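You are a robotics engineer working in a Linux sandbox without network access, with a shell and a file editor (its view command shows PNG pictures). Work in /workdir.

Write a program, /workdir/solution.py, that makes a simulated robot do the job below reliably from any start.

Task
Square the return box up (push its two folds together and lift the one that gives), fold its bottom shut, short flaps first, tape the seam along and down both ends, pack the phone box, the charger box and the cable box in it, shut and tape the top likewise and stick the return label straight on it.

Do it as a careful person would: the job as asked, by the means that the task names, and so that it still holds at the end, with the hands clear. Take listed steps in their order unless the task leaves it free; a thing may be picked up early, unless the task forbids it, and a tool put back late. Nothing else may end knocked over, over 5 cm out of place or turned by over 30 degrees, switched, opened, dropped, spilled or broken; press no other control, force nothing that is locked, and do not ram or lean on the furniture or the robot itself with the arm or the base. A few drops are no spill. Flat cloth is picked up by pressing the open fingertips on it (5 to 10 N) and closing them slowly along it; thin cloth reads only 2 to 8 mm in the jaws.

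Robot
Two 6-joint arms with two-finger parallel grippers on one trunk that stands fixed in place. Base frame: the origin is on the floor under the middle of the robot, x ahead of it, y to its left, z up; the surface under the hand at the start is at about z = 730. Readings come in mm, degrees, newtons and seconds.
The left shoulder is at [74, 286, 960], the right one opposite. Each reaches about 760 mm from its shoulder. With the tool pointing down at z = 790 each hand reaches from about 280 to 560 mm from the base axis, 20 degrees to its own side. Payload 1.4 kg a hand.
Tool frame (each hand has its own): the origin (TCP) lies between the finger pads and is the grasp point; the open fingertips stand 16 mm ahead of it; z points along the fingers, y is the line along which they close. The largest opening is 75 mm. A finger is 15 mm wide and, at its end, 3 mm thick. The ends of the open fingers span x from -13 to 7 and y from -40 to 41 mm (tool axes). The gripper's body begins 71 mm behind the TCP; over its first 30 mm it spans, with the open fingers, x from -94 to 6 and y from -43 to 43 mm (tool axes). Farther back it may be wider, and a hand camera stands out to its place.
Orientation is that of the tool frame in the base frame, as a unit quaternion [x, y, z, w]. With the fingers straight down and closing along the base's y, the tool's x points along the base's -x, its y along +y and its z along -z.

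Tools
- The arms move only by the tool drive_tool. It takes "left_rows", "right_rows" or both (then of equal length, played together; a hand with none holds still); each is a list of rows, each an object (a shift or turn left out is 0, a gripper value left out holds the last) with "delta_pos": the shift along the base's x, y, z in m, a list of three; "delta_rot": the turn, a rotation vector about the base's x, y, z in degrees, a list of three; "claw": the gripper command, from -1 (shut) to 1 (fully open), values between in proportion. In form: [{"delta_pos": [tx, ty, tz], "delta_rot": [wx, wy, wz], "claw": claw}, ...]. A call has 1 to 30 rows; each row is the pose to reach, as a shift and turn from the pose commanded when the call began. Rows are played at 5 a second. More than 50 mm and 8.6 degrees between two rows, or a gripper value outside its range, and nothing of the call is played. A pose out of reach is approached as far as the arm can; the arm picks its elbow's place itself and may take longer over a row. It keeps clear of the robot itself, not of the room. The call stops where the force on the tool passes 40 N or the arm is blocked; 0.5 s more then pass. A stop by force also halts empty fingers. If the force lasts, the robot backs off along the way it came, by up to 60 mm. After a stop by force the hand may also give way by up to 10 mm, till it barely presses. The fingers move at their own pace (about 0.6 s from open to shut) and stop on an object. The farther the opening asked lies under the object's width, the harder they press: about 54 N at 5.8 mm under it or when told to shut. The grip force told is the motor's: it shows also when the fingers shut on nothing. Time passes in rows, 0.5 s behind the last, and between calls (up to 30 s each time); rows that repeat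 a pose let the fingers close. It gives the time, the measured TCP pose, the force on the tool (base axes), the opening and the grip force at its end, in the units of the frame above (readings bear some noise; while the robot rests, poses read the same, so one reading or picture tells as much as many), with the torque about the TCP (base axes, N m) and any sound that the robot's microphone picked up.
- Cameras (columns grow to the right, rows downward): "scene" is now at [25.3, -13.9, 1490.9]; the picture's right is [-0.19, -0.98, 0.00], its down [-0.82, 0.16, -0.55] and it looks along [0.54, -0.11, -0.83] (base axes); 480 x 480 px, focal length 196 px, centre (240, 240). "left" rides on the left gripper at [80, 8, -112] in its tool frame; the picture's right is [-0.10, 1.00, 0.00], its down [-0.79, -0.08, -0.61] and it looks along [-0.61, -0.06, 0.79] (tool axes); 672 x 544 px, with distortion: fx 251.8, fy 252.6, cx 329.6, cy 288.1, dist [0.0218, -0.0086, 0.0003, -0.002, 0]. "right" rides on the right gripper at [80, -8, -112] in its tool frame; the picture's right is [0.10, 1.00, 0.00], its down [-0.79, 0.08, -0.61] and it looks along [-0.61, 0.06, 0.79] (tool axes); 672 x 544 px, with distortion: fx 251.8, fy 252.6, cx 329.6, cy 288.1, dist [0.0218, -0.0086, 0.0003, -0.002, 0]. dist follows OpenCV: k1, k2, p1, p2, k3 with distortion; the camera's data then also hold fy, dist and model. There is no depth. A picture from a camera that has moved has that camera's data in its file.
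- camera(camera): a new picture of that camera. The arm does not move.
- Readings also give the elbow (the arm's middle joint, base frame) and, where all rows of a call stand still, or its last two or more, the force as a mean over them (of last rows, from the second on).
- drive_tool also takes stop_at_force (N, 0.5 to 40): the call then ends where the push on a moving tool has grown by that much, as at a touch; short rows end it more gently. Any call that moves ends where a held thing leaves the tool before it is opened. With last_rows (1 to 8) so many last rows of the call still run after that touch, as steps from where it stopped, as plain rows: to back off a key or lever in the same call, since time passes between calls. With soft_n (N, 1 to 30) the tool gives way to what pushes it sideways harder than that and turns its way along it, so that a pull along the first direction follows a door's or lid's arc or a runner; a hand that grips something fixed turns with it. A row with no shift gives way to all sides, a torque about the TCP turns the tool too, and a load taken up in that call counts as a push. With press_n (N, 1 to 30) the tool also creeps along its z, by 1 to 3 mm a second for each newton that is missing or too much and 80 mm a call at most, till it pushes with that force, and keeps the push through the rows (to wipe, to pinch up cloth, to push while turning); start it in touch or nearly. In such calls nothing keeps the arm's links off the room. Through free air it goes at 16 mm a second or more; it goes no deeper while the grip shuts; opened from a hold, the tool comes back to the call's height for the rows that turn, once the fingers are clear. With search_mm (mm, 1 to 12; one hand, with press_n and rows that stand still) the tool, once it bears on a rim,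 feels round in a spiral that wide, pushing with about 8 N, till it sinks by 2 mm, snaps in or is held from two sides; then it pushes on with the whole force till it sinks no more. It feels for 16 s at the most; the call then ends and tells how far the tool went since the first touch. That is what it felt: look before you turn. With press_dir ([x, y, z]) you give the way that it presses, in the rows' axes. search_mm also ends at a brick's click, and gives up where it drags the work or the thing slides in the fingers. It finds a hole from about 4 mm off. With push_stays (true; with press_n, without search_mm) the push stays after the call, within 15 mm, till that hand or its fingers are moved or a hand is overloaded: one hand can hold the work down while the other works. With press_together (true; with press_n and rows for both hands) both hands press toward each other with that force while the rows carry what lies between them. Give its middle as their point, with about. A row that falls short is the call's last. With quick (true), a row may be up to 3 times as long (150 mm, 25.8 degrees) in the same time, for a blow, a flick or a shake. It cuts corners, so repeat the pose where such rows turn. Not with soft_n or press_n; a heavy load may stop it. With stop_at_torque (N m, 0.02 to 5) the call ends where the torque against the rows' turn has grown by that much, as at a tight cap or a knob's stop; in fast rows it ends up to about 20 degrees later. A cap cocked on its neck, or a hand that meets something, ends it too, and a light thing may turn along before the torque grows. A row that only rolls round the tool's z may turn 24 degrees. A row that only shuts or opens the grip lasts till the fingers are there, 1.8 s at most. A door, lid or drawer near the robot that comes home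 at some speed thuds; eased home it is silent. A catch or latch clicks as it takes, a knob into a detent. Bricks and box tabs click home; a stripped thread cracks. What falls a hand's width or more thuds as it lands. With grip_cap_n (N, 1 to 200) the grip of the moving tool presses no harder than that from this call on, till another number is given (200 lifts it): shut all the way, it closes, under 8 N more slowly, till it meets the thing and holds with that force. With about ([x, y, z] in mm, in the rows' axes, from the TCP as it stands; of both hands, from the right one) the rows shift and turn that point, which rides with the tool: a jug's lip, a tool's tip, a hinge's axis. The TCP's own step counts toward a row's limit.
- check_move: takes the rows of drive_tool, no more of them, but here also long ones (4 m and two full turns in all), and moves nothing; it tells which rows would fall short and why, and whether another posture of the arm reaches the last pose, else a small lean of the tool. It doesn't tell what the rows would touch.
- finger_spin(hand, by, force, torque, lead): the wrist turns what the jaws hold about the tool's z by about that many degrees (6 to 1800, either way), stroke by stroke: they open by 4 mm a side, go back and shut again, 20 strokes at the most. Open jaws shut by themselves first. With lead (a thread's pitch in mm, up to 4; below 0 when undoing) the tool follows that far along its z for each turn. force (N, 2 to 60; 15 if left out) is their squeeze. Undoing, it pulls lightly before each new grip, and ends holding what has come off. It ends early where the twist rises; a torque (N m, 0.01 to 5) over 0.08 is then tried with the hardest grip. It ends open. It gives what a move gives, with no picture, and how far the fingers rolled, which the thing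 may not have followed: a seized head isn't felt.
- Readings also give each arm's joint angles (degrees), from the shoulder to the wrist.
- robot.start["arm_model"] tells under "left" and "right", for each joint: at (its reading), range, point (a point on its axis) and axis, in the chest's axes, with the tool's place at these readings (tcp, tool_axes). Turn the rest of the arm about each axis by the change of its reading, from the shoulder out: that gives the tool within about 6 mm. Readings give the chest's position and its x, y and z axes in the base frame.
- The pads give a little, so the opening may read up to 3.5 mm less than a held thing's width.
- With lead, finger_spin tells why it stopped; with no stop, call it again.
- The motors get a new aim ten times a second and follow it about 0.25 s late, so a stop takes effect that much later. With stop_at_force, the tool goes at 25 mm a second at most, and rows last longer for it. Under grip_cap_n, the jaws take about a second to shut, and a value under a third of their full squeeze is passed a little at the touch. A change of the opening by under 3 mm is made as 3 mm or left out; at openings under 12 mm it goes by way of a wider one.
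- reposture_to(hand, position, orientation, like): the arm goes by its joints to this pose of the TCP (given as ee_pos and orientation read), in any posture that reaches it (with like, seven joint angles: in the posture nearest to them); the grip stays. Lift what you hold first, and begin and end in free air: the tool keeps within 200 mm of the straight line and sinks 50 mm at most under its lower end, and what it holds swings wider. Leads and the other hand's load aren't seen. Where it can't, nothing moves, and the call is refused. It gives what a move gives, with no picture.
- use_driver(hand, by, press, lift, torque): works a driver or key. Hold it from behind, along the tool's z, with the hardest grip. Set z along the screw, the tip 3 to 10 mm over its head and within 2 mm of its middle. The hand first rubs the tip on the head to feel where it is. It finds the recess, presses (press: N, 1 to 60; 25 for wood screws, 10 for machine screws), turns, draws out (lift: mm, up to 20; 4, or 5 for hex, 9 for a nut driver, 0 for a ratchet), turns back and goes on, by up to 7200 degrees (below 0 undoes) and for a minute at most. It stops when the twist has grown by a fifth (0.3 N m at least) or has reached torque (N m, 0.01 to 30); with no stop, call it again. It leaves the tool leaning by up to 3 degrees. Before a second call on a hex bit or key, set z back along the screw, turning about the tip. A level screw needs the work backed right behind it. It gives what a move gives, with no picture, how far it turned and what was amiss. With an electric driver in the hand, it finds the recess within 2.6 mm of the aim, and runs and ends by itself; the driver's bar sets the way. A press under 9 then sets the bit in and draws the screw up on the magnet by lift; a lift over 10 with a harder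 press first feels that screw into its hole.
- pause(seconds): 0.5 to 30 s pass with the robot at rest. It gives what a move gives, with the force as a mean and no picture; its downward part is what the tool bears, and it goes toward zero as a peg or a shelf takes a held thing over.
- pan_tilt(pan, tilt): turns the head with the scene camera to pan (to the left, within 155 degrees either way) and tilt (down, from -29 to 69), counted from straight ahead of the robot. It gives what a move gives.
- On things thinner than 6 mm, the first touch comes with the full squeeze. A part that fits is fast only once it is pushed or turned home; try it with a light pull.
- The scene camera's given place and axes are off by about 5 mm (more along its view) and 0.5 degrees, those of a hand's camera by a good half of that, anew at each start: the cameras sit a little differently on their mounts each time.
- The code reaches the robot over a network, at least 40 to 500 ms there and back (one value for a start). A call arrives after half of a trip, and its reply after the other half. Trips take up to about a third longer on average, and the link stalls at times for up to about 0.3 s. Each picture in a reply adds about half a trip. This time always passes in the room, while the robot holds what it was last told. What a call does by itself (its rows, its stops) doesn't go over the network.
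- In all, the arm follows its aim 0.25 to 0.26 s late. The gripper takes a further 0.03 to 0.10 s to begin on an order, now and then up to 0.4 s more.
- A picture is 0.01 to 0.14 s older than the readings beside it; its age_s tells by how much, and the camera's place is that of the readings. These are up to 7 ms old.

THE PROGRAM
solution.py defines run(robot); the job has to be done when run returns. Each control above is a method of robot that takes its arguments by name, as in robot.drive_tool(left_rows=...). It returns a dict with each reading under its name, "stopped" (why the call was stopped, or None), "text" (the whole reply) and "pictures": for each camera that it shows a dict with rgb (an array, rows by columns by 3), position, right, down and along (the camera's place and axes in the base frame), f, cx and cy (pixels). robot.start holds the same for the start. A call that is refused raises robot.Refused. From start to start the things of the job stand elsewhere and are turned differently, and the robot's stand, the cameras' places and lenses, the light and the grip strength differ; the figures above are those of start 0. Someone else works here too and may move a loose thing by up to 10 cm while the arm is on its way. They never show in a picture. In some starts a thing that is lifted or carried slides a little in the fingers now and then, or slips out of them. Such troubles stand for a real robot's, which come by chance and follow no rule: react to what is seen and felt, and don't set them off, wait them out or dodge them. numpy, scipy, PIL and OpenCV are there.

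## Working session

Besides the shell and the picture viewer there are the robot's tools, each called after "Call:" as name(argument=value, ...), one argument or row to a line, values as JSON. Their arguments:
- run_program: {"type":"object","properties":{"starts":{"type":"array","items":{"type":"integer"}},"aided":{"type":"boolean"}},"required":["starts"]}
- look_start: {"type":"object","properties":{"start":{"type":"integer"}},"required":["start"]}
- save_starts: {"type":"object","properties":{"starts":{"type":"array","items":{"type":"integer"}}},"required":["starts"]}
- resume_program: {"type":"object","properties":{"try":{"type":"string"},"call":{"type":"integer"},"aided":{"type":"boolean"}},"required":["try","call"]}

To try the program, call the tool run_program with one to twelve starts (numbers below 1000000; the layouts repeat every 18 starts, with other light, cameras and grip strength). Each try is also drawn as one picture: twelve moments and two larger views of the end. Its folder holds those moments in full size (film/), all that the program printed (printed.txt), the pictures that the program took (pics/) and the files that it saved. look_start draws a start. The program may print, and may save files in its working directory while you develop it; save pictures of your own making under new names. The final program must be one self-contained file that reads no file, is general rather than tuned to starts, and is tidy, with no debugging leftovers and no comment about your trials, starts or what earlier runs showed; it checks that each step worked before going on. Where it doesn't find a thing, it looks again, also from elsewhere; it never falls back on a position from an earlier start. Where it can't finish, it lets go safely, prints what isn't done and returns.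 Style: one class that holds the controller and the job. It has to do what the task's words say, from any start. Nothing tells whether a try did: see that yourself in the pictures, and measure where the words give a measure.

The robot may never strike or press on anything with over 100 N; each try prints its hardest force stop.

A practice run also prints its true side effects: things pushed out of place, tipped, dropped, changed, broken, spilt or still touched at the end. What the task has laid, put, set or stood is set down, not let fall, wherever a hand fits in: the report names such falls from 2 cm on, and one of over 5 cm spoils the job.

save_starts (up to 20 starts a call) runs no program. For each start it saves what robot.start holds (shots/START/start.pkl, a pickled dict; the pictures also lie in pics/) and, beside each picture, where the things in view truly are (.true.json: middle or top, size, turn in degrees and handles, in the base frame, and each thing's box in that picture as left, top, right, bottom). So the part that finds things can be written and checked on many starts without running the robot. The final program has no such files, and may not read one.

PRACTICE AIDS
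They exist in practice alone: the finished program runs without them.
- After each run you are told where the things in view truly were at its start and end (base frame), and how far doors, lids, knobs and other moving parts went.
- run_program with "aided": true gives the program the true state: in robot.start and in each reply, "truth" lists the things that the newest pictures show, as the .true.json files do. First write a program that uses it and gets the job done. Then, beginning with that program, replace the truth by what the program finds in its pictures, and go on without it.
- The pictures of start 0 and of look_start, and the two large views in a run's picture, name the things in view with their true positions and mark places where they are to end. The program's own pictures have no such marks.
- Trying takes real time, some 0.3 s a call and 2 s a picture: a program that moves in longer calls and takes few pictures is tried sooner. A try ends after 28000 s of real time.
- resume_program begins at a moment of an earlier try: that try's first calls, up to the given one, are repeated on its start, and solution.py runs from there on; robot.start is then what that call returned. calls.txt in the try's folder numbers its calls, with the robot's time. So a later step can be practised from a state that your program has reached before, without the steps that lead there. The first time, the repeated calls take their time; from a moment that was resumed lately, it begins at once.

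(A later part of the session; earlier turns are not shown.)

```bash
cd /workdir && wc -l src/*.py t/*.py mk && cat mk && cat t/s1.py && cat t/devtail.py
```

```text
   197 src/a_geo.py
   203 src/b_things.py
   237 src/c_ctl.py
   296 src/d_see.py
   197 src/e_hand.py
   414 src/f_box.py
    47 src/g_job.py
    33 t/col.py
    35 t/collect.py
    21 t/data.py
   129 t/devtail.py
    33 t/fake.py
    11 t/mont.py
    26 t/off.py
    40 t/pick_views.py
    22 t/plan.py
    37 t/room.py
     9 t/s1.py
    20 t/show.py
    11 t/t1.py
    10 t/t10.py
     3 t/t11.py
     8 t/t2.py
    14 t/t3.py
    50 t/t4.py
    21 t/t5.py
    17 t/t6.py
    11 t/t7.py
    19 t/t8.py
    17 t/t9.py
     5 mk
  2193 total
#!/bin/bash
# mk [script]: build solution.py, with a dev script or plain
cd /workdir
if [ -n "$1" ]; then cat src/[a-y]_*.py t/devtail.py t/$1.py > solution.py; else cat src/[a-z]_*.py | grep -v 'self.note(\|self.share' > solution.py; fi
python3 -m py_compile solution.py && wc -l solution.py

RESUME, LOUD, RETRY, PEEK = ("100", "taped"), True, True, ()
def script(p):
    p.see_box(); p.sealed, p.things["box"][3:] = True, 90
    p.lay_down(); p.mark("lying")
    p.stand_up(FILLING); p.mark("upright")
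    for n in ITEMS:
        p.insist(p.pack, n); p.mark(n)
    p.draw_box(FOLDING); p.mark("drawn")


import pickle, copy, time, traceback, glob
import sys, types
sys.modules["devspot"] = types.ModuleType("devspot"); sys.modules["devspot"].Spot = Spot; Spot.__module__ = "devspot"
np.set_printoptions(suppress=True, linewidth=220, precision=1)
PEEK = ()
NAMES = dict(phone='phone box', charger='charger box', cable='cable box', label='return label', gun='red tape gun', leaflet='box leaflet')


class Counting:
    def __init__(s, robot):
        s.r, s.n, s.T, s.start, s.Refused = robot, 0, {}, robot.start, robot.Refused
    def __getattr__(s, name):
        def call(**k):
            r = getattr(s.r, name)(**k)
            s.n += 1
            s.last = r
            odd = [(k, v) for k, v in r.items() if "out of reach" in k or k == "stopped" and v]
            if odd: print("  !", s.n, name, str(odd)[:300])
            for t in r.get("truth") or []:
                s.T[t["name"].replace("return box ", "")] = dict(t, n=s.n)
            return r
        return call


def ints(v):
    return " ".join("%d" % round(x) if np.isfinite(x) else "?" for x in np.ravel(v))


class Dev(Packer):
    gauge = None
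    def __init__(self, robot):
        super().__init__(Counting(robot))
        self.marks_, self.log_ = {}, []
    def state_(self):
        return {k: v for k, v in self.__dict__.items() if k not in ("robot", "marks_", "log_")}
    def mark(self, name):
        self.now = {k: v for k, v in self.now.items() if k not in ("pictures", "truth")}
        self.marks_[name] = copy.deepcopy((self.state_(), self.robot.n, self.robot.T))
        print("MARK", name, self.robot.n, "t%.0f" % self.now["time"])
    def resume(self, run, name):
        state, self.robot.n, self.robot.T = pickle.load(open(glob.glob("/workdir/runs/%s_*/marks.pkl" % run)[0], "rb"))[name]
        self.__dict__.update(state)
    def note(self, *what):
        if LOUD: print("  ", *what, *["%s[%s] w%.1f" % (h[0], ints(self.miss(h) @ turned(self.things["box"][2] * Z)), self.width(h)) for h in HANDS], *self.heard)
        if what[0] in PEEK:
            for c in CAMERAS: self.picture(c)
    def picture(self, camera):
        view = super().picture(camera)
        self.now = {k: v for k, v in self.now.items() if k not in ("pictures", "truth")}
        self.log_.append(dict(camera=camera, pic=self.robot.last["pictures"][camera], n=self.robot.n, state=copy.deepcopy(self.state_())))
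        return view
    def to_mine(self, p):
        p = np.array(p, float)
        return p if self.gauge is None else turned(self.gauge[2] * Z) @ p + [*self.gauge[:2], 0]
    def truth(self, name, since=0):
        T = {k: t for k, t in self.robot.T.items() if t["n"] > since}
        g = 0 if self.gauge is None else self.gauge[2]
        if name != "box":
            t = T.get(NAMES[name])
            return np.r_[self.to_mine(t["centre"])[:2], t["yaw"] + g] if t else np.full(3, np.nan)
        H = {k: (self.to_mine(t["pivot"]), t["now"]) for k, t in T.items() if "flap" in k and "pivot" in t}
        end = "top" if self.bottom_shut else "bottom"
        P = lambda s: np.mean([H[k][0] for k in ("%s top flap" % s, "%s bottom flap" % s) if k in H] or [np.full(3, np.nan)], 0)
        F = lambda s: H.get("%s %s flap" % (s, end), (0, np.nan))[1]
        if self.stance == "standing":
            E = lambda s: H.get("%s %s flap" % (s, end), (P(s),))[0]
            sides = sorted(("left", "right"), key=lambda s: -E(s)[1]) + sorted(("front", "back"), key=lambda s: E(s) @ heading(self.things["box"][2] + 90))
            u, w = E(sides[1]) - E(sides[0]), E(sides[3]) - E(sides[2])
            return np.r_[np.nanmean([E(sides[0]) + u / 2, E(sides[2]) + w / 2], 0)[:2], bearing(u), wrap(bearing(w) - bearing(u)), [F(s) for s in sides]]
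        if self.things["box"][3] < 10 and "return box" in T:
            t = T["return box"]
            return np.r_[self.to_mine(t["centre"] + 70 * heading(t["yaw"]))[:2], t["yaw"] + g]
        u, w = P("right") - P("left"), P("back") - P("front")
        return np.r_[(P("left") + u / 2)[:2], bearing(u), np.degrees(np.arctan2(w[2], w @ unit(u))), [F(s) for s in ("left", "right", "front", "back")]]
    def calibrate(self, views):
        tally = super().calibrate(views)
        names = [n for n in ("phone", "charger", "cable", "label", "gun") if n in self.things and np.isfinite(self.truth(n)[0])]
        if names:
            A, B = np.array([self.truth(n)[:2] for n in names]), np.array([self.things[n][:2] for n in names])
            ok = np.linalg.norm(A - B, axis=1) < 30
            a, b = (A[ok] - A[ok].mean(0)) @ [1, 1j], (B[ok] - B[ok].mean(0)) @ [1, 1j]
            turn = np.degrees(np.angle((b * a.conj()).sum()))
            self.gauge = np.r_[B[ok].mean(0) - turned(turn * Z)[:2, :2] @ A[ok].mean(0), turn]
            print("gauge", self.gauge, "share %.2f" % np.divide(*sum(tally.values()).sum(0)))
        return tally
    def look(self, name, *a, **k):
        n, first, err, before = self.robot.n, len(self.log_), None, self.things[name].copy()
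        try:
            return super().look(name, *a, **k)
        except RuntimeError as e:
            err = e
            raise
        finally:
            t, s = self.truth(name, n), self.things[name]
            for l in self.log_[first:]:
                l.update(name=name, truth=t, found=s.copy(), first=first, T=copy.deepcopy({k: v for k, v in self.robot.T.items() if v["n"] > n}))
            if name in self.carried():
                t = self.robot.T.get(NAMES[name]); c = self.parts(name, True)
                h = next(h for h in HANDS if self.held[h] and self.held[h].name == name)
                o, a = self.in_hand(h); pos, ax = tool_pose(h, self.joints(h))
                mid = pos + ax @ (o + a @ (Z * (29 if name == "gun" else ITEMS[name][2] / 2)))
                print("inhand#%d" % first, name, "FAIL" if err else "", s, "true-mine uwz", ints((self.to_mine(t["centre"]) - mid) @ turned(self.things["box"][2] * Z)) if t else "?", "| %.2f %d" % self.share)
                t = s = before = np.zeros(3)
            d = s[:len(t)] - t
            d[2] = wrap(d[2], 360 if name == "gun" else 180)
            if name in self.carried(): pass
            elif LOUD or err or np.nanmax(np.r_[0, np.abs(d[:3])]) > 5:
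                print("look#%d" % first, name, "FAIL" if err else "", ints(s), "| err", ints(d), "| exp", ints((before - s)[:3]), "| %.2f %d" % self.share)
    def recover(self, trouble):
        print("TROUBLE", self.robot.n, trouble, [f.lineno for f in traceback.extract_tb(trouble.__traceback__)][-3:])
        if not RETRY: raise KeyboardInterrupt
        return super().recover(trouble)


def run(robot):
    p = Dev(robot)
    if RESUME: p.resume(*RESUME)
    try:
        script(p)
    except (Exception, KeyboardInterrupt) as e:
        print("ERR", p.robot.n, repr(e), [(f.name, f.lineno) for f in traceback.extract_tb(e.__traceback__)][1:][-5:])
    finally:
        pickle.dump(p.marks_, open("marks.pkl", "wb"))
        for l in p.log_: l["pic"] = dict(l["pic"], rgb=cv2.imencode(".png", np.asarray(l["pic"]["rgb"], np.uint8))[1])
        pickle.dump(p.log_, open("log.pkl", "wb"))
        print("end", p.robot.n, "t%.0f" % p.now["time"], "cpu %.0f" % time.process_time())
```

```bash
cd /workdir && cat src/a_geo.py src/b_things.py
```

```text
"""Square up, fold, tape, pack and label a return box with two soft arms.

Lengths are in mm, angles in degrees, forces in N, all in the base frame.
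For the box, u runs along its long walls to the robot's right and w across them, away from it.
"""
import contextlib
import heapq
import itertools
from collections import namedtuple
from types import SimpleNamespace

import cv2
import numpy as np
from scipy.spatial.transform import Rotation

X, Y, Z = np.eye(3)
TABLE = 730.0

# ---------------------------------------------------------------- the robot
HANDS = ("left", "right")
CAMERAS = ("scene", *HANDS)
SIDE = {"left": 1.0, "right": -1.0}
OTHER = {"left": "right", "right": "left"}
LIMITS = np.array([[-148, 173], [-88, 118], [20, 175], [-88, 88], [2, 178], [-118, 118]], float)
STIFFNESS = np.array([80, 80, 80, 10, 10, 10.0])      # N m per radian between command and reading
FLEX = np.array([0.0, 0.03, 0.03, 0.68, 0.5, 0.5])    # degrees per N m between reading and link
PARK = np.array([-38, -5, 85, 62, 90, 0.0])
WATCH = {"left": np.array([-18, 18, 111, 69, 30, 66.0]), "right": np.array([-41, 13, 88, 71, 56, -51.0])}
END_VIEW = np.array([-27, 14, 95, 43, 37, -98.0])
SURVEY = np.array([[14, 14, 93, 24, 70, -74], [8, 38, 57, 72, 47, 10], [-13, 37, 85, 67, 41, 34], [-7, 29, 95, 70, 50, 73],
                   [48, 21, 74, 70, 114, 82], [62, -6, 131, 9, 134, 83], [63, 5, 113, 70, 126, -84]], float)
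OPEN = 75.0
TCP = np.zeros(3)
TIP = np.array([-3.0, 0, 16])
FINGER = np.array([(16, -13, 3), (-11, -23, 10), (-30, -42, 19), (-48, -68, 30), (-56, -90, 32), (-71, -94, 32)], float)
GRIPPER = np.array([(x, y, z, 0) for x in np.linspace(-94, 6, 6) for y in np.linspace(-43, 43, 5) for z in (-71, -87)]
                   + [(-44, 0, z, 32) for z in (-100, -125, -150, -175)]
                   + [(x, 0, -122, 6) for x in (0, 20, 40, 60)] + [(85, 0, -118, 21)], float)

Spot = namedtuple("Spot", "point axes at opening push", defaults=(TIP, None, TCP))
Spot.__doc__ = "The tool, turned to axes, has its point `at` on `point` and exerts the force `push` there."


def unit(v):
    return np.asarray(v, float) / np.linalg.norm(v)


def cos(angle):
    return np.cos(np.radians(angle))


def sin(angle):
    return np.sin(np.radians(angle))


def heading(angle):
    return cos(angle) * X + sin(angle) * Y


def bearing(v):
    return np.degrees(np.arctan2(v[1], v[0]))


def wrap(angle, period=360):
    return (angle + period / 2) % period - period / 2


def turned(rotvec):
    return Rotation.from_rotvec(np.radians(rotvec)).as_matrix()


def turn_of(matrix):
    return np.degrees(Rotation.from_matrix(matrix).as_rotvec())


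def frame(z, x):
    """Axes with this z, and with x as near to the given one as may be."""
    z = unit(z)
    x = unit(x - (x @ z) * z)
    return np.column_stack([x, np.cross(z, x), z])


def pose_of(spot):
    return spot.point - spot.axes @ spot.at, spot.axes


def moved(spot, shift=TCP, **changes):
    return spot._replace(point=spot.point + shift, **changes)


def above(spot, rise, back=0):
    """The spot raised and drawn back along the fingers, without its push."""
    return moved(spot, rise * Z - back * spot.axes[:, 2], push=TCP)


def on(state, spot, height=TABLE):
    """A spot given in the axes of a thing with this state (x, y, yaw), in the base frame."""
    turn = turned(state[2] * Z)
    return spot._replace(point=turn @ spot.point + [*state[:2], height], axes=turn @ spot.axes, push=turn @ spot.push)


def arm_chain(hand, q):
    """Shoulder, elbow, knuckle, wrist and TCP, and the tool's axes, for one or many sets of joint angles."""
    side = SIDE[hand]
    swing, shoulder, elbow, knuckle, yaw, roll = np.moveaxis(q, -1, 0)[..., None]
    out = cos(swing) * X - side * sin(swing) * Y

    def ray(angle):
        return sin(angle) * out + cos(angle) * Z

    pitch = shoulder + elbow + knuckle
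    z = sin(yaw) * ray(pitch) - side * cos(yaw) * np.cross(Z, out)
    x = cos(roll) * ray(pitch + 90) - side * sin(roll) * np.cross(z, ray(pitch + 90))
    links = [np.array([60, 300 * side, 960]) + 20 * out, 264 * ray(shoulder),
             245 * ray(shoulder + elbow) + 60 * ray(shoulder + elbow - 90), 74 * ray(pitch), 166.3 * z + 44 * x]
    return np.cumsum(np.stack(links, -2), -2), np.stack([x, np.cross(z, x), z], -1)


def tool_pose(hand, q):
    points, axes = arm_chain(hand, q)
    return points[..., 4, :], axes


def joints_for(hand, position, axes):
    """Joint angles that give a pose of the TCP; NaN where it is out of reach."""
    side = SIDE[hand]
    x, z = axes[:, 0], axes[:, 2]
    wrist = position - 166.3 * z - 44 * x - [60, 300 * side, 960]
    out = heading(bearing(wrist))
    pitch = wrap(np.degrees(np.arctan2(z @ out, z[2])) - 135) + 135
    far, high = wrist @ out - 20 - 74 * sin(pitch), wrist[2] - 74 * cos(pitch)
    upper, lower = 264.0, np.hypot(245, 60)
    stretch = (far ** 2 + high ** 2 - upper ** 2 - lower ** 2) / (2 * upper * lower)
    if abs(stretch) > 1:
        return np.full(6, np.nan)
    bend = np.degrees(np.arccos(stretch))
    shoulder = np.degrees(np.arctan2(far, high) - np.arctan2(lower * sin(bend), upper + lower * cos(bend)))
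    elbow = bend + np.degrees(np.arctan2(60, 245))
    yaw = np.degrees(np.arcsin(np.clip(z[1] * out[0] - z[0] * out[1], -1, 1)))
    level = cos(pitch) * out - sin(pitch) * Z
    roll = np.degrees(np.arctan2(np.linalg.det([level, x, z]), level @ x))
    return np.array([-side * bearing(wrist), shoulder, elbow, pitch - shoulder - elbow, 90 + side * yaw, -side * roll])


def joint_room(q):
    """How far the joint nearest to its end is from it."""
    return np.nan_to_num(np.minimum(q - LIMITS[:, 0], LIMITS[:, 1] - q).min(-1), nan=-99)


def joint_torques(hand, q, loads):
    """Torques (N m) that forces at points of the tool, given as (point, force), put on the joints."""
    (shoulder, elbow, knuckle, wrist, tcp), axes = arm_chain(hand, q)
    side = SIDE[hand]
    across = heading(90 - side * q[0])
    pivots = np.array([[60, 300 * side, 960], shoulder, elbow, knuckle, wrist, wrist])
    spins = np.array([-side * Z, across, across, across, -side * unit(np.cross(across, wrist - knuckle)), -side * axes[:, 2]])
    moment = sum((np.cross(tcp + axes @ at - pivots, force) for at, force in loads), np.zeros((6, 3)))
    return (spins * moment).sum(1) / 1000


def hand_balls(opening):
    """The gripper as balls (x, y, z, radius) in the tool's axes."""
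    balls = []
    for z in (16, 7, -2, -11, -20, -30, -40, -48, -56, -68):
        back, thick = (np.interp(-z, -FINGER[:, 0], FINGER[:, i]) for i in (1, 2))
        for x in np.linspace(back, 6, 2 + int((6 - back) / 24)):
            balls += [(x, s * (opening / 2 + t), z, 0) for s in (1, -1) for t in (0, thick)]
    return np.vstack([balls, GRIPPER])


def arm_balls(hand, q, balls):
    """The given balls of the hand and those of the arm's links in the base frame."""
    points, axes = arm_chain(hand, q)
    on_hand = points[..., 4:, :] + balls[:, :3] @ np.swapaxes(axes, -1, -2)
    place = np.r_[0.2:1:0.2, 1:2.01:0.125, 2.5, 3]
    share = np.maximum(0, 1 - np.abs(place[:, None] - np.arange(5)))
    radii = np.r_[balls[:, 3], np.interp(place, (0, 1, 1.3, 2, 3), (44, 52, 52, 40, 36))]
    centres = np.concatenate([on_hand, share @ points], -2)
    return np.concatenate([centres, np.broadcast_to(radii[:, None], centres.shape[:-1] + (1,))], -1)


def block(centre, size, axes=np.eye(3)):
    return np.asarray(centre, float), axes, np.asarray(size, float) / 2


def gap(balls, blocks):
    """The least distance from the balls (..., n, 4) to any of the blocks; below zero inside."""
    least = np.full(balls.shape[:-2], 999.0)
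    for centre, axes, half in blocks:
        d = np.abs((balls[..., :3] - centre) @ axes) - half
        away = np.sqrt((np.maximum(d, 0) ** 2).sum(-1)) + np.minimum(d.max(-1), 0) - balls[..., 3]
        least = np.minimum(least, away.min(-1))
    return least


TRUNK = [block((0, 0, 905), (400, 900, 30)), block((0, 0, 1200), (120, 120, 600))]
TABLE_TOP = block((500, 0, TABLE - 100), (2000, 3000, 200))


# ---------------------------------------------------------------- the things
ITEMS = {"phone": np.array([138, 58, 30.0]), "charger": np.array([70, 50, 34.0]), "cable": np.array([85, 46, 26.0])}
LABEL_HEIGHT = 805.0
LABEL_OFFSET = 20    # from the seam to the middle of the stuck label
# How a thing differs from the table in log(red / green), log(blue / green) and log(green), scaled to about one.
COLOURS = {"box": (1.8, -1.8, 0), "phone": (3, -3, 1.2), "label": (0, 0, 3.5), "leaflet": (1, -1, 4), "charger": (-1.6, 1.6, 0),
           "cable": (0.5, -1.2, 0), "gun": (1.6, 1.6, 0), "sticker": (-1.2, 1.2, 1)}
GRID = np.stack(np.meshgrid(np.arange(150, 1000, 4.0), np.arange(-950, 600, 4.0), 0, indexing="ij"), -1)[:, :, 0]
FLAPS = ("left", "right", "near", "far")
# Width in the jaws, squeeze, weight and centre of mass.
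GRIPS = {"phone": (58, 20, 2.0, 15 * Z), "charger": (49.5, 20, 0.8, 17 * Z), "cable": (45.5, 20, 0.6, 13 * Z), "gun": (22, 200, 5.0, np.array([10, -5, 29.0]))}
# How an item is held to go into the box (pitch, offset) and where it goes (u, w, headings of the tool's x, height).
PACKING = {"phone": (16, 24, 0, 0, (0, 180), 8), "charger": (0, 16, -29, -10, (-90,), 38), "cable": (0, 22, 29, -5, (-90,), 38)}
ROLLER = np.array([140.5, -49.5, 29])
HOVER = 75.0
ASIDE = 170          # the work keeps to the right of this y
# Where the arms can do each piece of the work (x, y, yaw).
SQUARING, FOLDING, TAPING = np.array([410, -130, -80.0]), np.array([480, -212, -64.0]), np.array([420, -152, -49.0])
LYING, FILLING = np.array([470, -130, -75.0]), np.array([365, -30, -125.0])
GUN_STAND = np.array([390, -543, 47.0])


def placed(parts, origin, axes):
    return [(origin + axes @ centre, axes @ turn, half) for centre, turn, half in parts]


def balls_of(parts):
    """Points on the edges and faces of blocks, as balls without a radius."""
    points = np.vstack([centre + np.array(list(itertools.product(*[np.linspace(-h, h, 2 + int(h / 25)) if h > 3 else [0] for h in half]))) @ axes.T
                        for centre, axes, half in parts])
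    return np.c_[points, np.zeros(len(points))]


def board(start, along, length, across, width, outward):
    """A panel of card, from the middle of one edge of its inner face."""
    return block(start + along * length / 2 + 2 * outward, (length, width, 4), np.column_stack([along, across, outward]))


def box_parts(skew, flaps, far_end):
    """The box about its middle: x along the long walls, z toward the end whose flaps are given."""
    short, slant = cos(skew) * X + sin(skew) * Y, sin(skew) * X - cos(skew) * Y
    walls = [(-95 * X, -slant, short, 140, 42), (95 * X, slant, short, 140, 42), (-70 * short, -Y, X, 190, 46), (70 * short, Y, X, 190, 46)]
    parts = [board(middle - height * Z, Z, 2 * height, across, width, out) for middle, out, across, width, height in walls]
    for end, angles in ((Z, flaps), (-Z, [far_end] * 4)):
        for (middle, out, across, width, height), angle in zip(walls, angles):
            along, outward = cos(angle) * end - sin(angle) * out, cos(angle) * out + sin(angle) * end
            parts.append(board(middle + 2 * (out - outward) + height * end, along, 70, across, width - 2, outward))
    return parts


def gun_parts(whole):
    """The tape gun about its middle, lying on its side: its red handle and hub, or all of it."""
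    handle = [block((-92, -17, 0), (122, 22, 34))]
    if whole:
        return handle + [block((32, 8.5, 0), (100, 100, 58), turned(angle * Z)) for angle in (0, 45)] + [block((115, -38, 0), (76, 50, 58))]
    return handle + [block((32, 8.5, 27), (72, 19.3, 1), turned(angle * Z)) for angle in range(0, 180, 30)]


def shape(name, whole):
    """Blocks about the place on the table under a thing: what shows of it in its colour, or all of it."""
    if name == "gun":
        return placed(gun_parts(whole), 29 * Z, np.eye(3))
    if name == "leaflet":
        return [block((0, -31, 132), (420, 3, 295), turned(-26 * X))]
    if name == "feeder":
        return [block((0, 26, 37), (120, 118, 74))]
    if name == "label":
        return [block((0, 0, LABEL_HEIGHT - TABLE), (76, 114, 0.4))] + shape("feeder", whole) * whole
    if name == "sticker":
        return [block((0, 0, 97), (114, 76, 0.4))]
    size = ITEMS[name]
    return [block(size[2] * Z, (*size[:2], 0.4))] if name == "phone" and not whole else [block(size[2] / 2 * Z, size)]


def item_grasp(name, flip, pitch, lean, off):
    """A grasp from above across an item, in its own axes."""
    _, width, height = ITEMS[name]
    x, opening = heading(flip), min(OPEN, width + 22)
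    tip = max(height - 19, 6 + opening / 2 * sin(abs(lean)) + 10 * sin(abs(pitch)))
    return Spot((off + 16 * sin(pitch)) * x + tip * Z, turned(lean * x) @ frame(-Z, x) @ turned(pitch * Y), 16 * Z, opening)


def gun_grasp(along, flip, pitch, lean):
    """A grasp from above across the tape gun's handle, in the gun's own axes."""
    return Spot(np.array([along, -17, 25 + 30 * sin(abs(lean))]), turned(lean * X) @ frame(-Z, heading(flip)) @ turned(pitch * Y), TCP, 60)


def short_spot(side, angle, away=0, rho=57, force=0, lean=0.15):
    """Closed fingertips on the outside of a short flap (-1 left, 1 right), from the middle of the box's rim."""
    along, normal = cos(angle) * Z - side * sin(angle) * X, sin(angle) * Z + side * cos(angle) * X
    tilt = np.interp(angle, (15, 70), (80, 50))
    axes = frame(lean * Y - Z if side > 0 else sin(tilt) * X - cos(tilt) * Z, -Y)
    return Spot(95 * side * X - 48 * Y + rho * along + (5 + away) * normal, axes, TIP, 0, -force * normal)


def long_spot(side, angle):
    """Fingers round the left end of a long flap (-1 near, 1 far), from the middle of the box's rim."""
    along = cos(angle) * Z - side * sin(angle) * Y
    return Spot(72 * side * Y - 89 * X + 4 * Z + 54 * along, frame(cos(18) * X - sin(18) * along, -along), TCP, 45)


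def sheet_spot(ahead, rise, pitch, swivel, opening=0):
    """Fingers over and under the near end of a sheet that lies along x."""
    return Spot(ahead * X + rise * Z, turned(pitch * Y) @ frame(heading(swivel), heading(swivel + 90)), TIP, opening)


def peeling(label, swivel):
    """Spots that lead onto the label's free end (four) and then draw it off its feeder."""
    path = ((-50, 60), (-25, 0), (-20, 0), (18, 0), (13, 10), (-12, 20), (-45, 28), (-65, 50), (-65, 115))
    return [on(label + [0, 0, 90], sheet_spot(ahead - 57, rise, 10, swivel, 22 * (i < 4)), LABEL_HEIGHT) for i, (ahead, rise) in enumerate(path)]


def laying(swivel):
    """Spots, from the middle of the box's rim, that let the hanging label down on the top (six) and then come out from under it."""
    path = ((-41, 106, 8), (-31, 66, 8), (-31, 39, 8), (-35, 28, 14), (-38, 18, 21), (-39, 11, 26),
            (-39, 17, 26), (-49, 18, 26), (-61, 20, 26), (-81, 24, 26), (-110, 46, 26), (-110, 100, 26))
    return [moved(sheet_spot(*pose, swivel, 13 * (i > 5)), LABEL_OFFSET * Y) for i, pose in enumerate(path)]


def dab(ahead, aside, rise=0, force=0):
    """Closed fingertips on the stuck label, from the middle of the box's rim."""
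    return Spot(np.array([ahead, LABEL_OFFSET + aside, 6.0 + rise]), frame(0.35 * Y - 0.05 * X - Z, -Y), TIP, 0, -force * Z)


# ---------------------------------------------------------------- pictures
def project(view, eye, points):
    """Pixels of points for a camera at eye (position, axes)."""
    local = (points - eye[0]) @ eye[1]
    depth = np.maximum(local[..., 2], 1.0)
    x, y = np.clip(local[..., 0] / depth, -2, 2), np.clip(local[..., 1] / depth, -2, 2)
    k1, k2, p1, p2 = view.dist[:4]
    r = x * x + y * y
    gain = 1 + k1 * r + k2 * np.minimum(r, 4) ** 2
    return np.stack([x * gain + 2 * p1 * x * y + p2 * (r + 2 * x * x), y * gain + p1 * (r + 2 * y * y) + 2 * p2 * x * y], -1) * view.focal + view.centre


def sample(image, pixels):
    """The image at the pixels; NaN outside of it."""
    flat = pixels.reshape(-1, 2).astype(np.float32)
    padded = np.concatenate([flat, np.zeros((-len(flat) % 1024 or 1024, 2), np.float32)]).reshape(-1, 1024, 2)
    values = cv2.remap(image, padded, None, cv2.INTER_LINEAR, borderValue=(np.nan,) * 3)
    return values.reshape(-1, *image.shape[2:])[:len(flat)].reshape(pixels.shape[:-1] + image.shape[2:])


def first_hits(origin, points, parts):
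    """For each point and part, how far past the point the ray to it enters the part; inf if it never does."""
    centres, axes, halves = map(np.array, zip(*parts))
    distance = np.linalg.norm(points - origin, axis=1, keepdims=True)
    ray = np.einsum("nk,mkj->nmj", (points - origin) / distance, axes) + 1e-12
    start = np.einsum("mk,mkj->mj", origin - centres, axes)
    a, b = (-halves - start) / ray, (halves - start) / ray
    enter, leave = np.minimum(a, b).max(-1), np.maximum(a, b).min(-1)
    return np.where((enter < leave) & (enter > 0), enter - distance, np.inf)


def outline(parts, others, origin, spacing):
    """Points where the parts stand out against what is behind them, seen from origin, spacing radians apart."""
    owner, local, along = [], [], []
    for index, (centre, axes, half) in enumerate(parts):
        seen_from = (origin - centre) @ axes
        for a in np.flatnonzero(half > 6):
            b, c = (a + 1) % 3, (a + 2) % 3
            for signs in itertools.product((-1, 1), repeat=2):
                if (signs[0] * seen_from[b] > half[b]) != (signs[1] * seen_from[c] > half[c]):
                    count = 2 + int(2 * half[a] * np.hypot(seen_from[b], seen_from[c]) / (seen_from @ seen_from) / spacing)
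                    edge = np.empty((count, 3))
                    edge[:, a], edge[:, [b, c]] = np.linspace(-1, 1, 2 * count + 1)[1::2] * (half[a] - 2), signs * half[[b, c]]
                    owner, local, along = owner + [index] * count, local + list(edge), along + [axes[:, a]] * count
    marks = SimpleNamespace(owner=np.array(owner), local=np.array(local))
    points = points_of(marks, parts)
    out = np.cross(points - origin, along)
    out *= np.sign(((points - np.array([part[0] for part in parts])[owner]) * out).sum(1))[:, None] / np.linalg.norm(out, axis=1, keepdims=True)
    behind = first_hits(origin, points + 4 * out, parts).min(1)
    keep = (first_hits(origin, points, parts + others).min(1) > -1.5) & (behind > 15)
    return SimpleNamespace(owner=marks.owner[keep], local=marks.local[keep], points=points[keep], out=out[keep], outer=np.isinf(behind[keep]))


def points_of(marks, parts):
    centres, axes, _ = map(np.array, zip(*parts))
    return centres[marks.owner] + np.einsum("nij,nj->ni", axes[marks.owner], marks.local)


def contrast(view, name, inner, outer):
    """How much more the inner pixels look like the thing than the outer ones, up to 1; NaN where unseen."""
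    return np.clip((sample(view.tones, inner) - sample(view.tones, outer)) @ COLOURS[name], -0.5, 1)


def find_edges(view, name, pixels, normals, outer, reach):
    """How far along each normal the picture shows the edge, and how clear it is (0 to 1)."""
    steps = np.arange(-reach - 1.5, reach + 1.6, 0.5)
    line = pixels[:, None] + steps[:, None] * normals[:, None]
    colour, tone = sample(view.rgb, line), sample(view.tones, line) @ COLOURS[name]
    slope = np.linalg.norm(colour[:, 4:-2] - colour[:, 2:-4], axis=-1) / (colour[:, 3:-3].sum(-1) + 60)
    likely = np.where(outer[:, None], np.clip(1.6 * (tone[:, :-6] - tone[:, 6:]), 0.02, 1), 0.5)
    slope, steps, rows = np.nan_to_num(slope), steps[3:-3], np.arange(len(pixels))
    peak = np.pad((slope[:, 1:-1] >= slope[:, :-2]) & (slope[:, 1:-1] > slope[:, 2:]), ((0, 0), (1, 1)))
    merit = np.nan_to_num(peak * np.sqrt(slope / 0.02) * likely)
    best = (merit * np.exp(-0.5 * (steps / reach) ** 2)).argmax(1).clip(1, len(steps) - 2)
    before, here, after = (slope[rows, best + i] for i in (-1, 0, 1))
    fine = np.clip(0.25 * (after - before) / np.maximum(2 * here - before - after, 1e-9), -0.25, 0.25)
    return steps[best] + fine, np.where(np.isnan(tone).any(1), np.nan, np.minimum(merit[rows, best], 1))
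```

```bash
cd /workdir && cat src/c_ctl.py
```

```text
class Packer:
    """The controller and the job. A step that goes wrong raises RuntimeError."""

    def __init__(self, robot):
        self.robot = robot
        self.now = robot.start
        self.offsets = {hand: np.zeros(6) for hand in HANDS}
        self.mounts = {camera: np.zeros(6) for camera in CAMERAS}
        self.opening = {hand: self.width(hand) for hand in HANDS}
        self.held = dict.fromkeys(HANDS)
        self.command, self.aim, self.give = {}, {}, {}
        self.things = {}
        self.stance = "lying"
        self.bottom_shut = False
        self.sealed = False
        self.heard = []
        self.trim = np.zeros(3)
        self.random = np.random.default_rng(0)

    # ------------------------------------------------------------ readings
    def width(self, hand):
        return self.now[hand + "_gripper_width"]

    def reading(self, hand):
        return np.array(self.now[hand + "_ee_pos"], float), Rotation.from_quat(self.now[hand + "_orientation"]).as_matrix()

    def read_joints(self, hand):
        return np.delete(np.array(self.now[hand + "_joint angles"], float), 2)

    def weights(self, hand):
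        held = self.held[hand]
        return [(held.centre, -held.weight * Z)] if held else []

    def slack(self, hand, q, loads):
        """True joint angles less their readings."""
        return self.offsets[hand] + FLEX * joint_torques(hand, q, loads + [(np.array([-44, 0, -96.0]), -9 * Z)])

    def joints(self, hand):
        q, aim = self.read_joints(hand), self.aim[hand]
        return q + self.slack(hand, q, self.weights(hand) + [(aim.at, -aim.push)])

    def where(self, hand, at=TIP):
        position, axes = tool_pose(hand, self.joints(hand))
        return position + axes @ at

    def miss(self, hand):
        """From the aim to where that point of the tool has got to."""
        return self.where(hand, self.aim[hand].at) - self.aim[hand].point

    # ------------------------------------------------------------ motion
    def rebase(self):
        """Take the arms' present poses as their commands."""
        for hand in HANDS:
            position, axes = self.reading(hand)
            try:
                self.now = self.robot.reposture_to(hand=hand, position=position.tolist(), orientation=Rotation.from_matrix(axes).as_quat().tolist(),
                                                   like=list(self.now[hand + "_joint angles"]))
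            except self.robot.Refused:
                pass
            self.command[hand] = position, axes
            q = joints_for(hand, position, axes)
            self.give[hand] = self.slack(hand, q, self.weights(hand))
            self.aim[hand] = Spot(*tool_pose(hand, q + self.give[hand]), TCP)

    def give_at(self, hand, spot):
        """True joint angles less those to command, so that the soft arm holds the spot with its push."""
        q = joints_for(hand, *pose_of(spot))
        loads = self.weights(hand) + [(spot.at, -spot.push)]
        return self.slack(hand, q, loads) + np.degrees(joint_torques(hand, q, loads) / STIFFNESS)

    def go(self, step=30.0, turn=6.0, rows=1, **paths):
        """Lead one hand or both in straight lines through a spot or a list of them."""
        paths = {hand: path if isinstance(path, list) else [path] for hand, path in paths.items()}
        commands = {hand: [] for hand in paths}
        last = {hand: (self.aim[hand], self.give[hand], self.opening[hand]) for hand in paths}
        for index in range(max(map(len, paths.values()))):
            legs, count = {}, rows
            for hand, path in paths.items():
                spot = path[min(index, len(path) - 1)]
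                if joint_room(joints_for(hand, *pose_of(spot))) < -1:
                    raise RuntimeError(f"the {hand} hand cannot reach its aim")
                position, axes = pose_of(last[hand][0])
                start, spin = position + axes @ spot.at, turn_of(spot.axes @ axes.T)
                legs[hand] = spot, start, axes, spin
                count = max(count, int(np.ceil(max(np.linalg.norm(spot.point - start) / step, np.linalg.norm(spin) / turn))))
            for hand, (spot, start, axes, spin) in legs.items():
                _, give0, opening0 = last[hand]
                give, opening = self.give_at(hand, spot), opening0 if spot.opening is None else spot.opening
                for t in np.arange(1, count + 1) / count:
                    q = joints_for(hand, *pose_of(Spot(start + t * (spot.point - start), turned(t * spin) @ axes, spot.at)))
                    if np.isnan(q[0]):
                        raise RuntimeError(f"the {hand} hand's way is out of reach")
                    commands[hand].append((*tool_pose(hand, q - give0 - t * (give - give0)), opening0 + t * (opening - opening0)))
                last[hand] = spot, give, opening
        self.play(commands)
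        for hand in paths:
            self.aim[hand], self.give[hand], self.opening[hand] = last[hand]

    def play(self, commands, **options):
        """Send commanded poses and openings as rows, splitting steps that are too long for one."""
        rows = {hand: [] for hand in commands}
        for poses in zip(*commands.values()):
            before = [row[-1] if row else self.command[hand] for hand, row in rows.items()]
            steps = [(b[0] - a[0], turn_of(b[1] @ a[1].T)) for a, b in zip(before, poses)]
            count = 1 + int(max(max(np.linalg.norm(shift) / 48, np.linalg.norm(spin) / 8.3) for shift, spin in steps))
            for row, a, b, (shift, spin) in zip(rows.values(), before, poses, steps):
                row += [(a[0] + t * shift, turned(t * spin) @ a[1], b[2]) for t in np.arange(1, count + 1) / count]
        for first in range(0, max(map(len, rows.values())), 30):
            call = {}
            for hand, row in rows.items():
                position, axes = self.command[hand]
                call[hand + "_rows"] = [{"delta_pos": ((p - position) / 1000).tolist(), "delta_rot": turn_of(a @ axes.T).tolist(),
                                         "claw": float(np.clip(2 * opening / OPEN - 1, -1, 1))} for p, a, opening in row[first:first + 30]]
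                self.command[hand] = row[first:first + 30][-1][:2]
            self.now = self.robot.drive_tool(**call, **options)
            self.heard += str(self.now.get("heard", "")).replace(",", " ").split()
            trouble = self.now["stopped"] or next((key for key in self.now if "out of reach" in key), None)
            if trouble:
                for hand in HANDS:
                    if "left the tool" in trouble and hand + " hand" in trouble:
                        self.lose(hand)
                self.rebase()
                raise RuntimeError(trouble)

    def lose(self, hand):
        """Take what the hand held to lie under it."""
        held = self.held[hand]
        if held:
            position, axes = tool_pose(hand, self.joints(hand))
            self.things[held.name] = np.array([*(position + axes @ held.origin)[:2], bearing(axes @ held.axes[:, 0])])
            self.held[hand] = None

    def grip(self, hand, opening, force=200):
        """Work the fingers with the arm still, and give the width they come to."""
        self.opening[hand] = opening
        self.play({hand: [(*self.command[hand], opening)] * (3 if opening else 6)}, grip_cap_n=force)
        return self.width(hand)

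    def shift(self, hand, by, **options):
        """Move straight on from the aim and stop pushing."""
        self.go(**{hand: moved(self.aim[hand], by, push=TCP, opening=None)}, **options)

    # ------------------------------------------------------------ finding a way
    def balls(self, hand, opening=None):
        balls = hand_balls(self.opening[hand] if opening is None else opening)
        return np.vstack([balls, self.held[hand].balls]) if self.held[hand] else balls

    def carried(self):
        return [held.name for held in self.held.values() if held]

    def obstacles(self, but=()):
        return [part for name in self.things if name not in (*but, *self.carried()) for part in self.parts(name, whole=True)]

    def clearance(self, hand, q, balls, blocks):
        """Room between the arm at joint angles q (n, 6) and the blocks, the table, the trunk and the other arm."""
        mine = arm_balls(hand, q, balls)
        theirs = arm_balls(OTHER[hand], self.joints(OTHER[hand]), self.balls(OTHER[hand]))
        theirs = theirs[(np.arange(len(theirs)) % 7 == 0) | (theirs[:, 3] > 15)]
        some = mine[:, (np.arange(mine.shape[1]) % 5 == 0) | (mine[0, :, 3] > 15)]
        apart = np.linalg.norm(some[:, :, None, :3] - theirs[:, :3], axis=-1) - some[:, :, None, 3] - theirs[:, 3]
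        return np.minimum(gap(mine, blocks + TRUNK + [TABLE_TOP]), apart.min((1, 2)) - 22)

    def route(self, hand, start, goal, balls, blocks):
        """Joint angles along the shortest way found that keeps clear of everything."""
        ends = np.array([start, goal])
        ends_room, ends_balls = self.clearance(hand, ends, balls, blocks), arm_balls(hand, ends, balls[::16])[..., :3]

        def free(q, room):
            off = np.linalg.norm(arm_balls(hand, q, balls[::16])[:, None, :, :3] - ends_balls, axis=-1).max(-1)
            return self.clearance(hand, q, balls, blocks) >= np.minimum(room, (ends_room - 2 + 0.12 * off).min(-1))

        def length(a, b):
            return np.linalg.norm((b - a) * [9, 9, 7, 4.5, 3.5, 3], axis=-1)

        def between(a, b):
            return np.linspace(a, b, 2 + int(length(a, b) / 22))

        if free(between(start, goal), 35).all():
            return ends
        lifts = [joints_for(hand, p + rise * Z - back * axes[:, 2], axes) for p, axes in zip(*tool_pose(hand, ends))
                 for rise, back in ((50, 0), (120, 0), (200, 0), (0, 70), (60, 70))]
        for room, spread in ((35, 1.0), (22, 1.3), (12, 1.6)):
            loose = start + self.random.uniform(-0.1, 1.1, (60, 1)).clip(0, 1) * (goal - start)
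            loose += spread * self.random.normal([0, -12, -4, 0, 0, 0], [12, 12, 14, 20, 14, 18], (60, 6))
            nodes = np.vstack([lifts, loose])
            nodes = nodes[joint_room(nodes) > 7]
            nodes = np.vstack([ends, nodes[free(nodes, room)]])
            queue, reached = [(0.0, 0.0, (0,))], set()
            while queue:
                _, cost, way = heapq.heappop(queue)
                if way[-1] in reached or len(way) > 1 and not free(between(*nodes[list(way[-2:])]), room).all():
                    continue
                if way[-1] == 1:
                    return nodes[list(way)]
                reached.add(way[-1])
                for i in set(range(len(nodes))) - reached:
                    further = cost + length(nodes[way[-1]], nodes[i]) + 40
                    heapq.heappush(queue, (further + length(nodes[i], goal), further, way + (i,)))
        raise RuntimeError(f"no free way for the {hand} hand")

    def travel(self, hand, spot, but=()):
        """Bring the hand to the spot through free air, round whatever is in the way."""
        goal = joints_for(hand, *pose_of(spot))
        if joint_room(goal) < 0:
            raise RuntimeError(f"the {hand} hand cannot reach its aim")
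        opening = self.opening[hand] if spot.opening is None else spot.opening
        start = joints_for(hand, *pose_of(self.aim[hand]))
        way = self.route(hand, start, goal, self.balls(hand, max(opening, self.opening[hand])), self.obstacles(but))
        spots = []
        for a, b in zip(way, way[1:]):
            positions, axes = tool_pose(hand, np.linspace(a, b, 9))
            count = 1 + int(max(np.linalg.norm(np.diff(positions, axis=0), axis=1).max() / 34,
                                np.linalg.norm(turn_of(axes[1:] @ axes[:-1].transpose(0, 2, 1)), axis=1).max() / 7) * 8)
            spots += [Spot(*tool_pose(hand, a + t * (b - a)), TCP) for t in np.r_[1:count + 1, count] / count]
        spots[-1] = spot
        self.go(step=48, turn=8.3, **{hand: spots})

    def assume(self, hand, q):
        if np.abs(self.joints(hand) - q).max() > 4:
            self.travel(hand, Spot(*tool_pose(hand, q), TCP))

    def park(self, *hands):
        for hand in hands or HANDS:
            self.assume(hand, PARK)

    def watch(self, *hands):
        """Hold the hands aside with their cameras on the work."""
        for hand in hands or HANDS:
            self.assume(hand, WATCH[hand])

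    def can_reach(self, hand, spots, blocks):
        """Whether the arm can hold each of the spots, clear of the blocks."""
        q = np.array([joints_for(hand, *pose_of(spot)) for spot in spots])
        return (joint_room(q - self.offsets[hand]).min() > 5
                and gap(arm_balls(hand, q, hand_balls(spots[0].opening)), blocks + TRUNK + [TABLE_TOP]).min() > 4)
```

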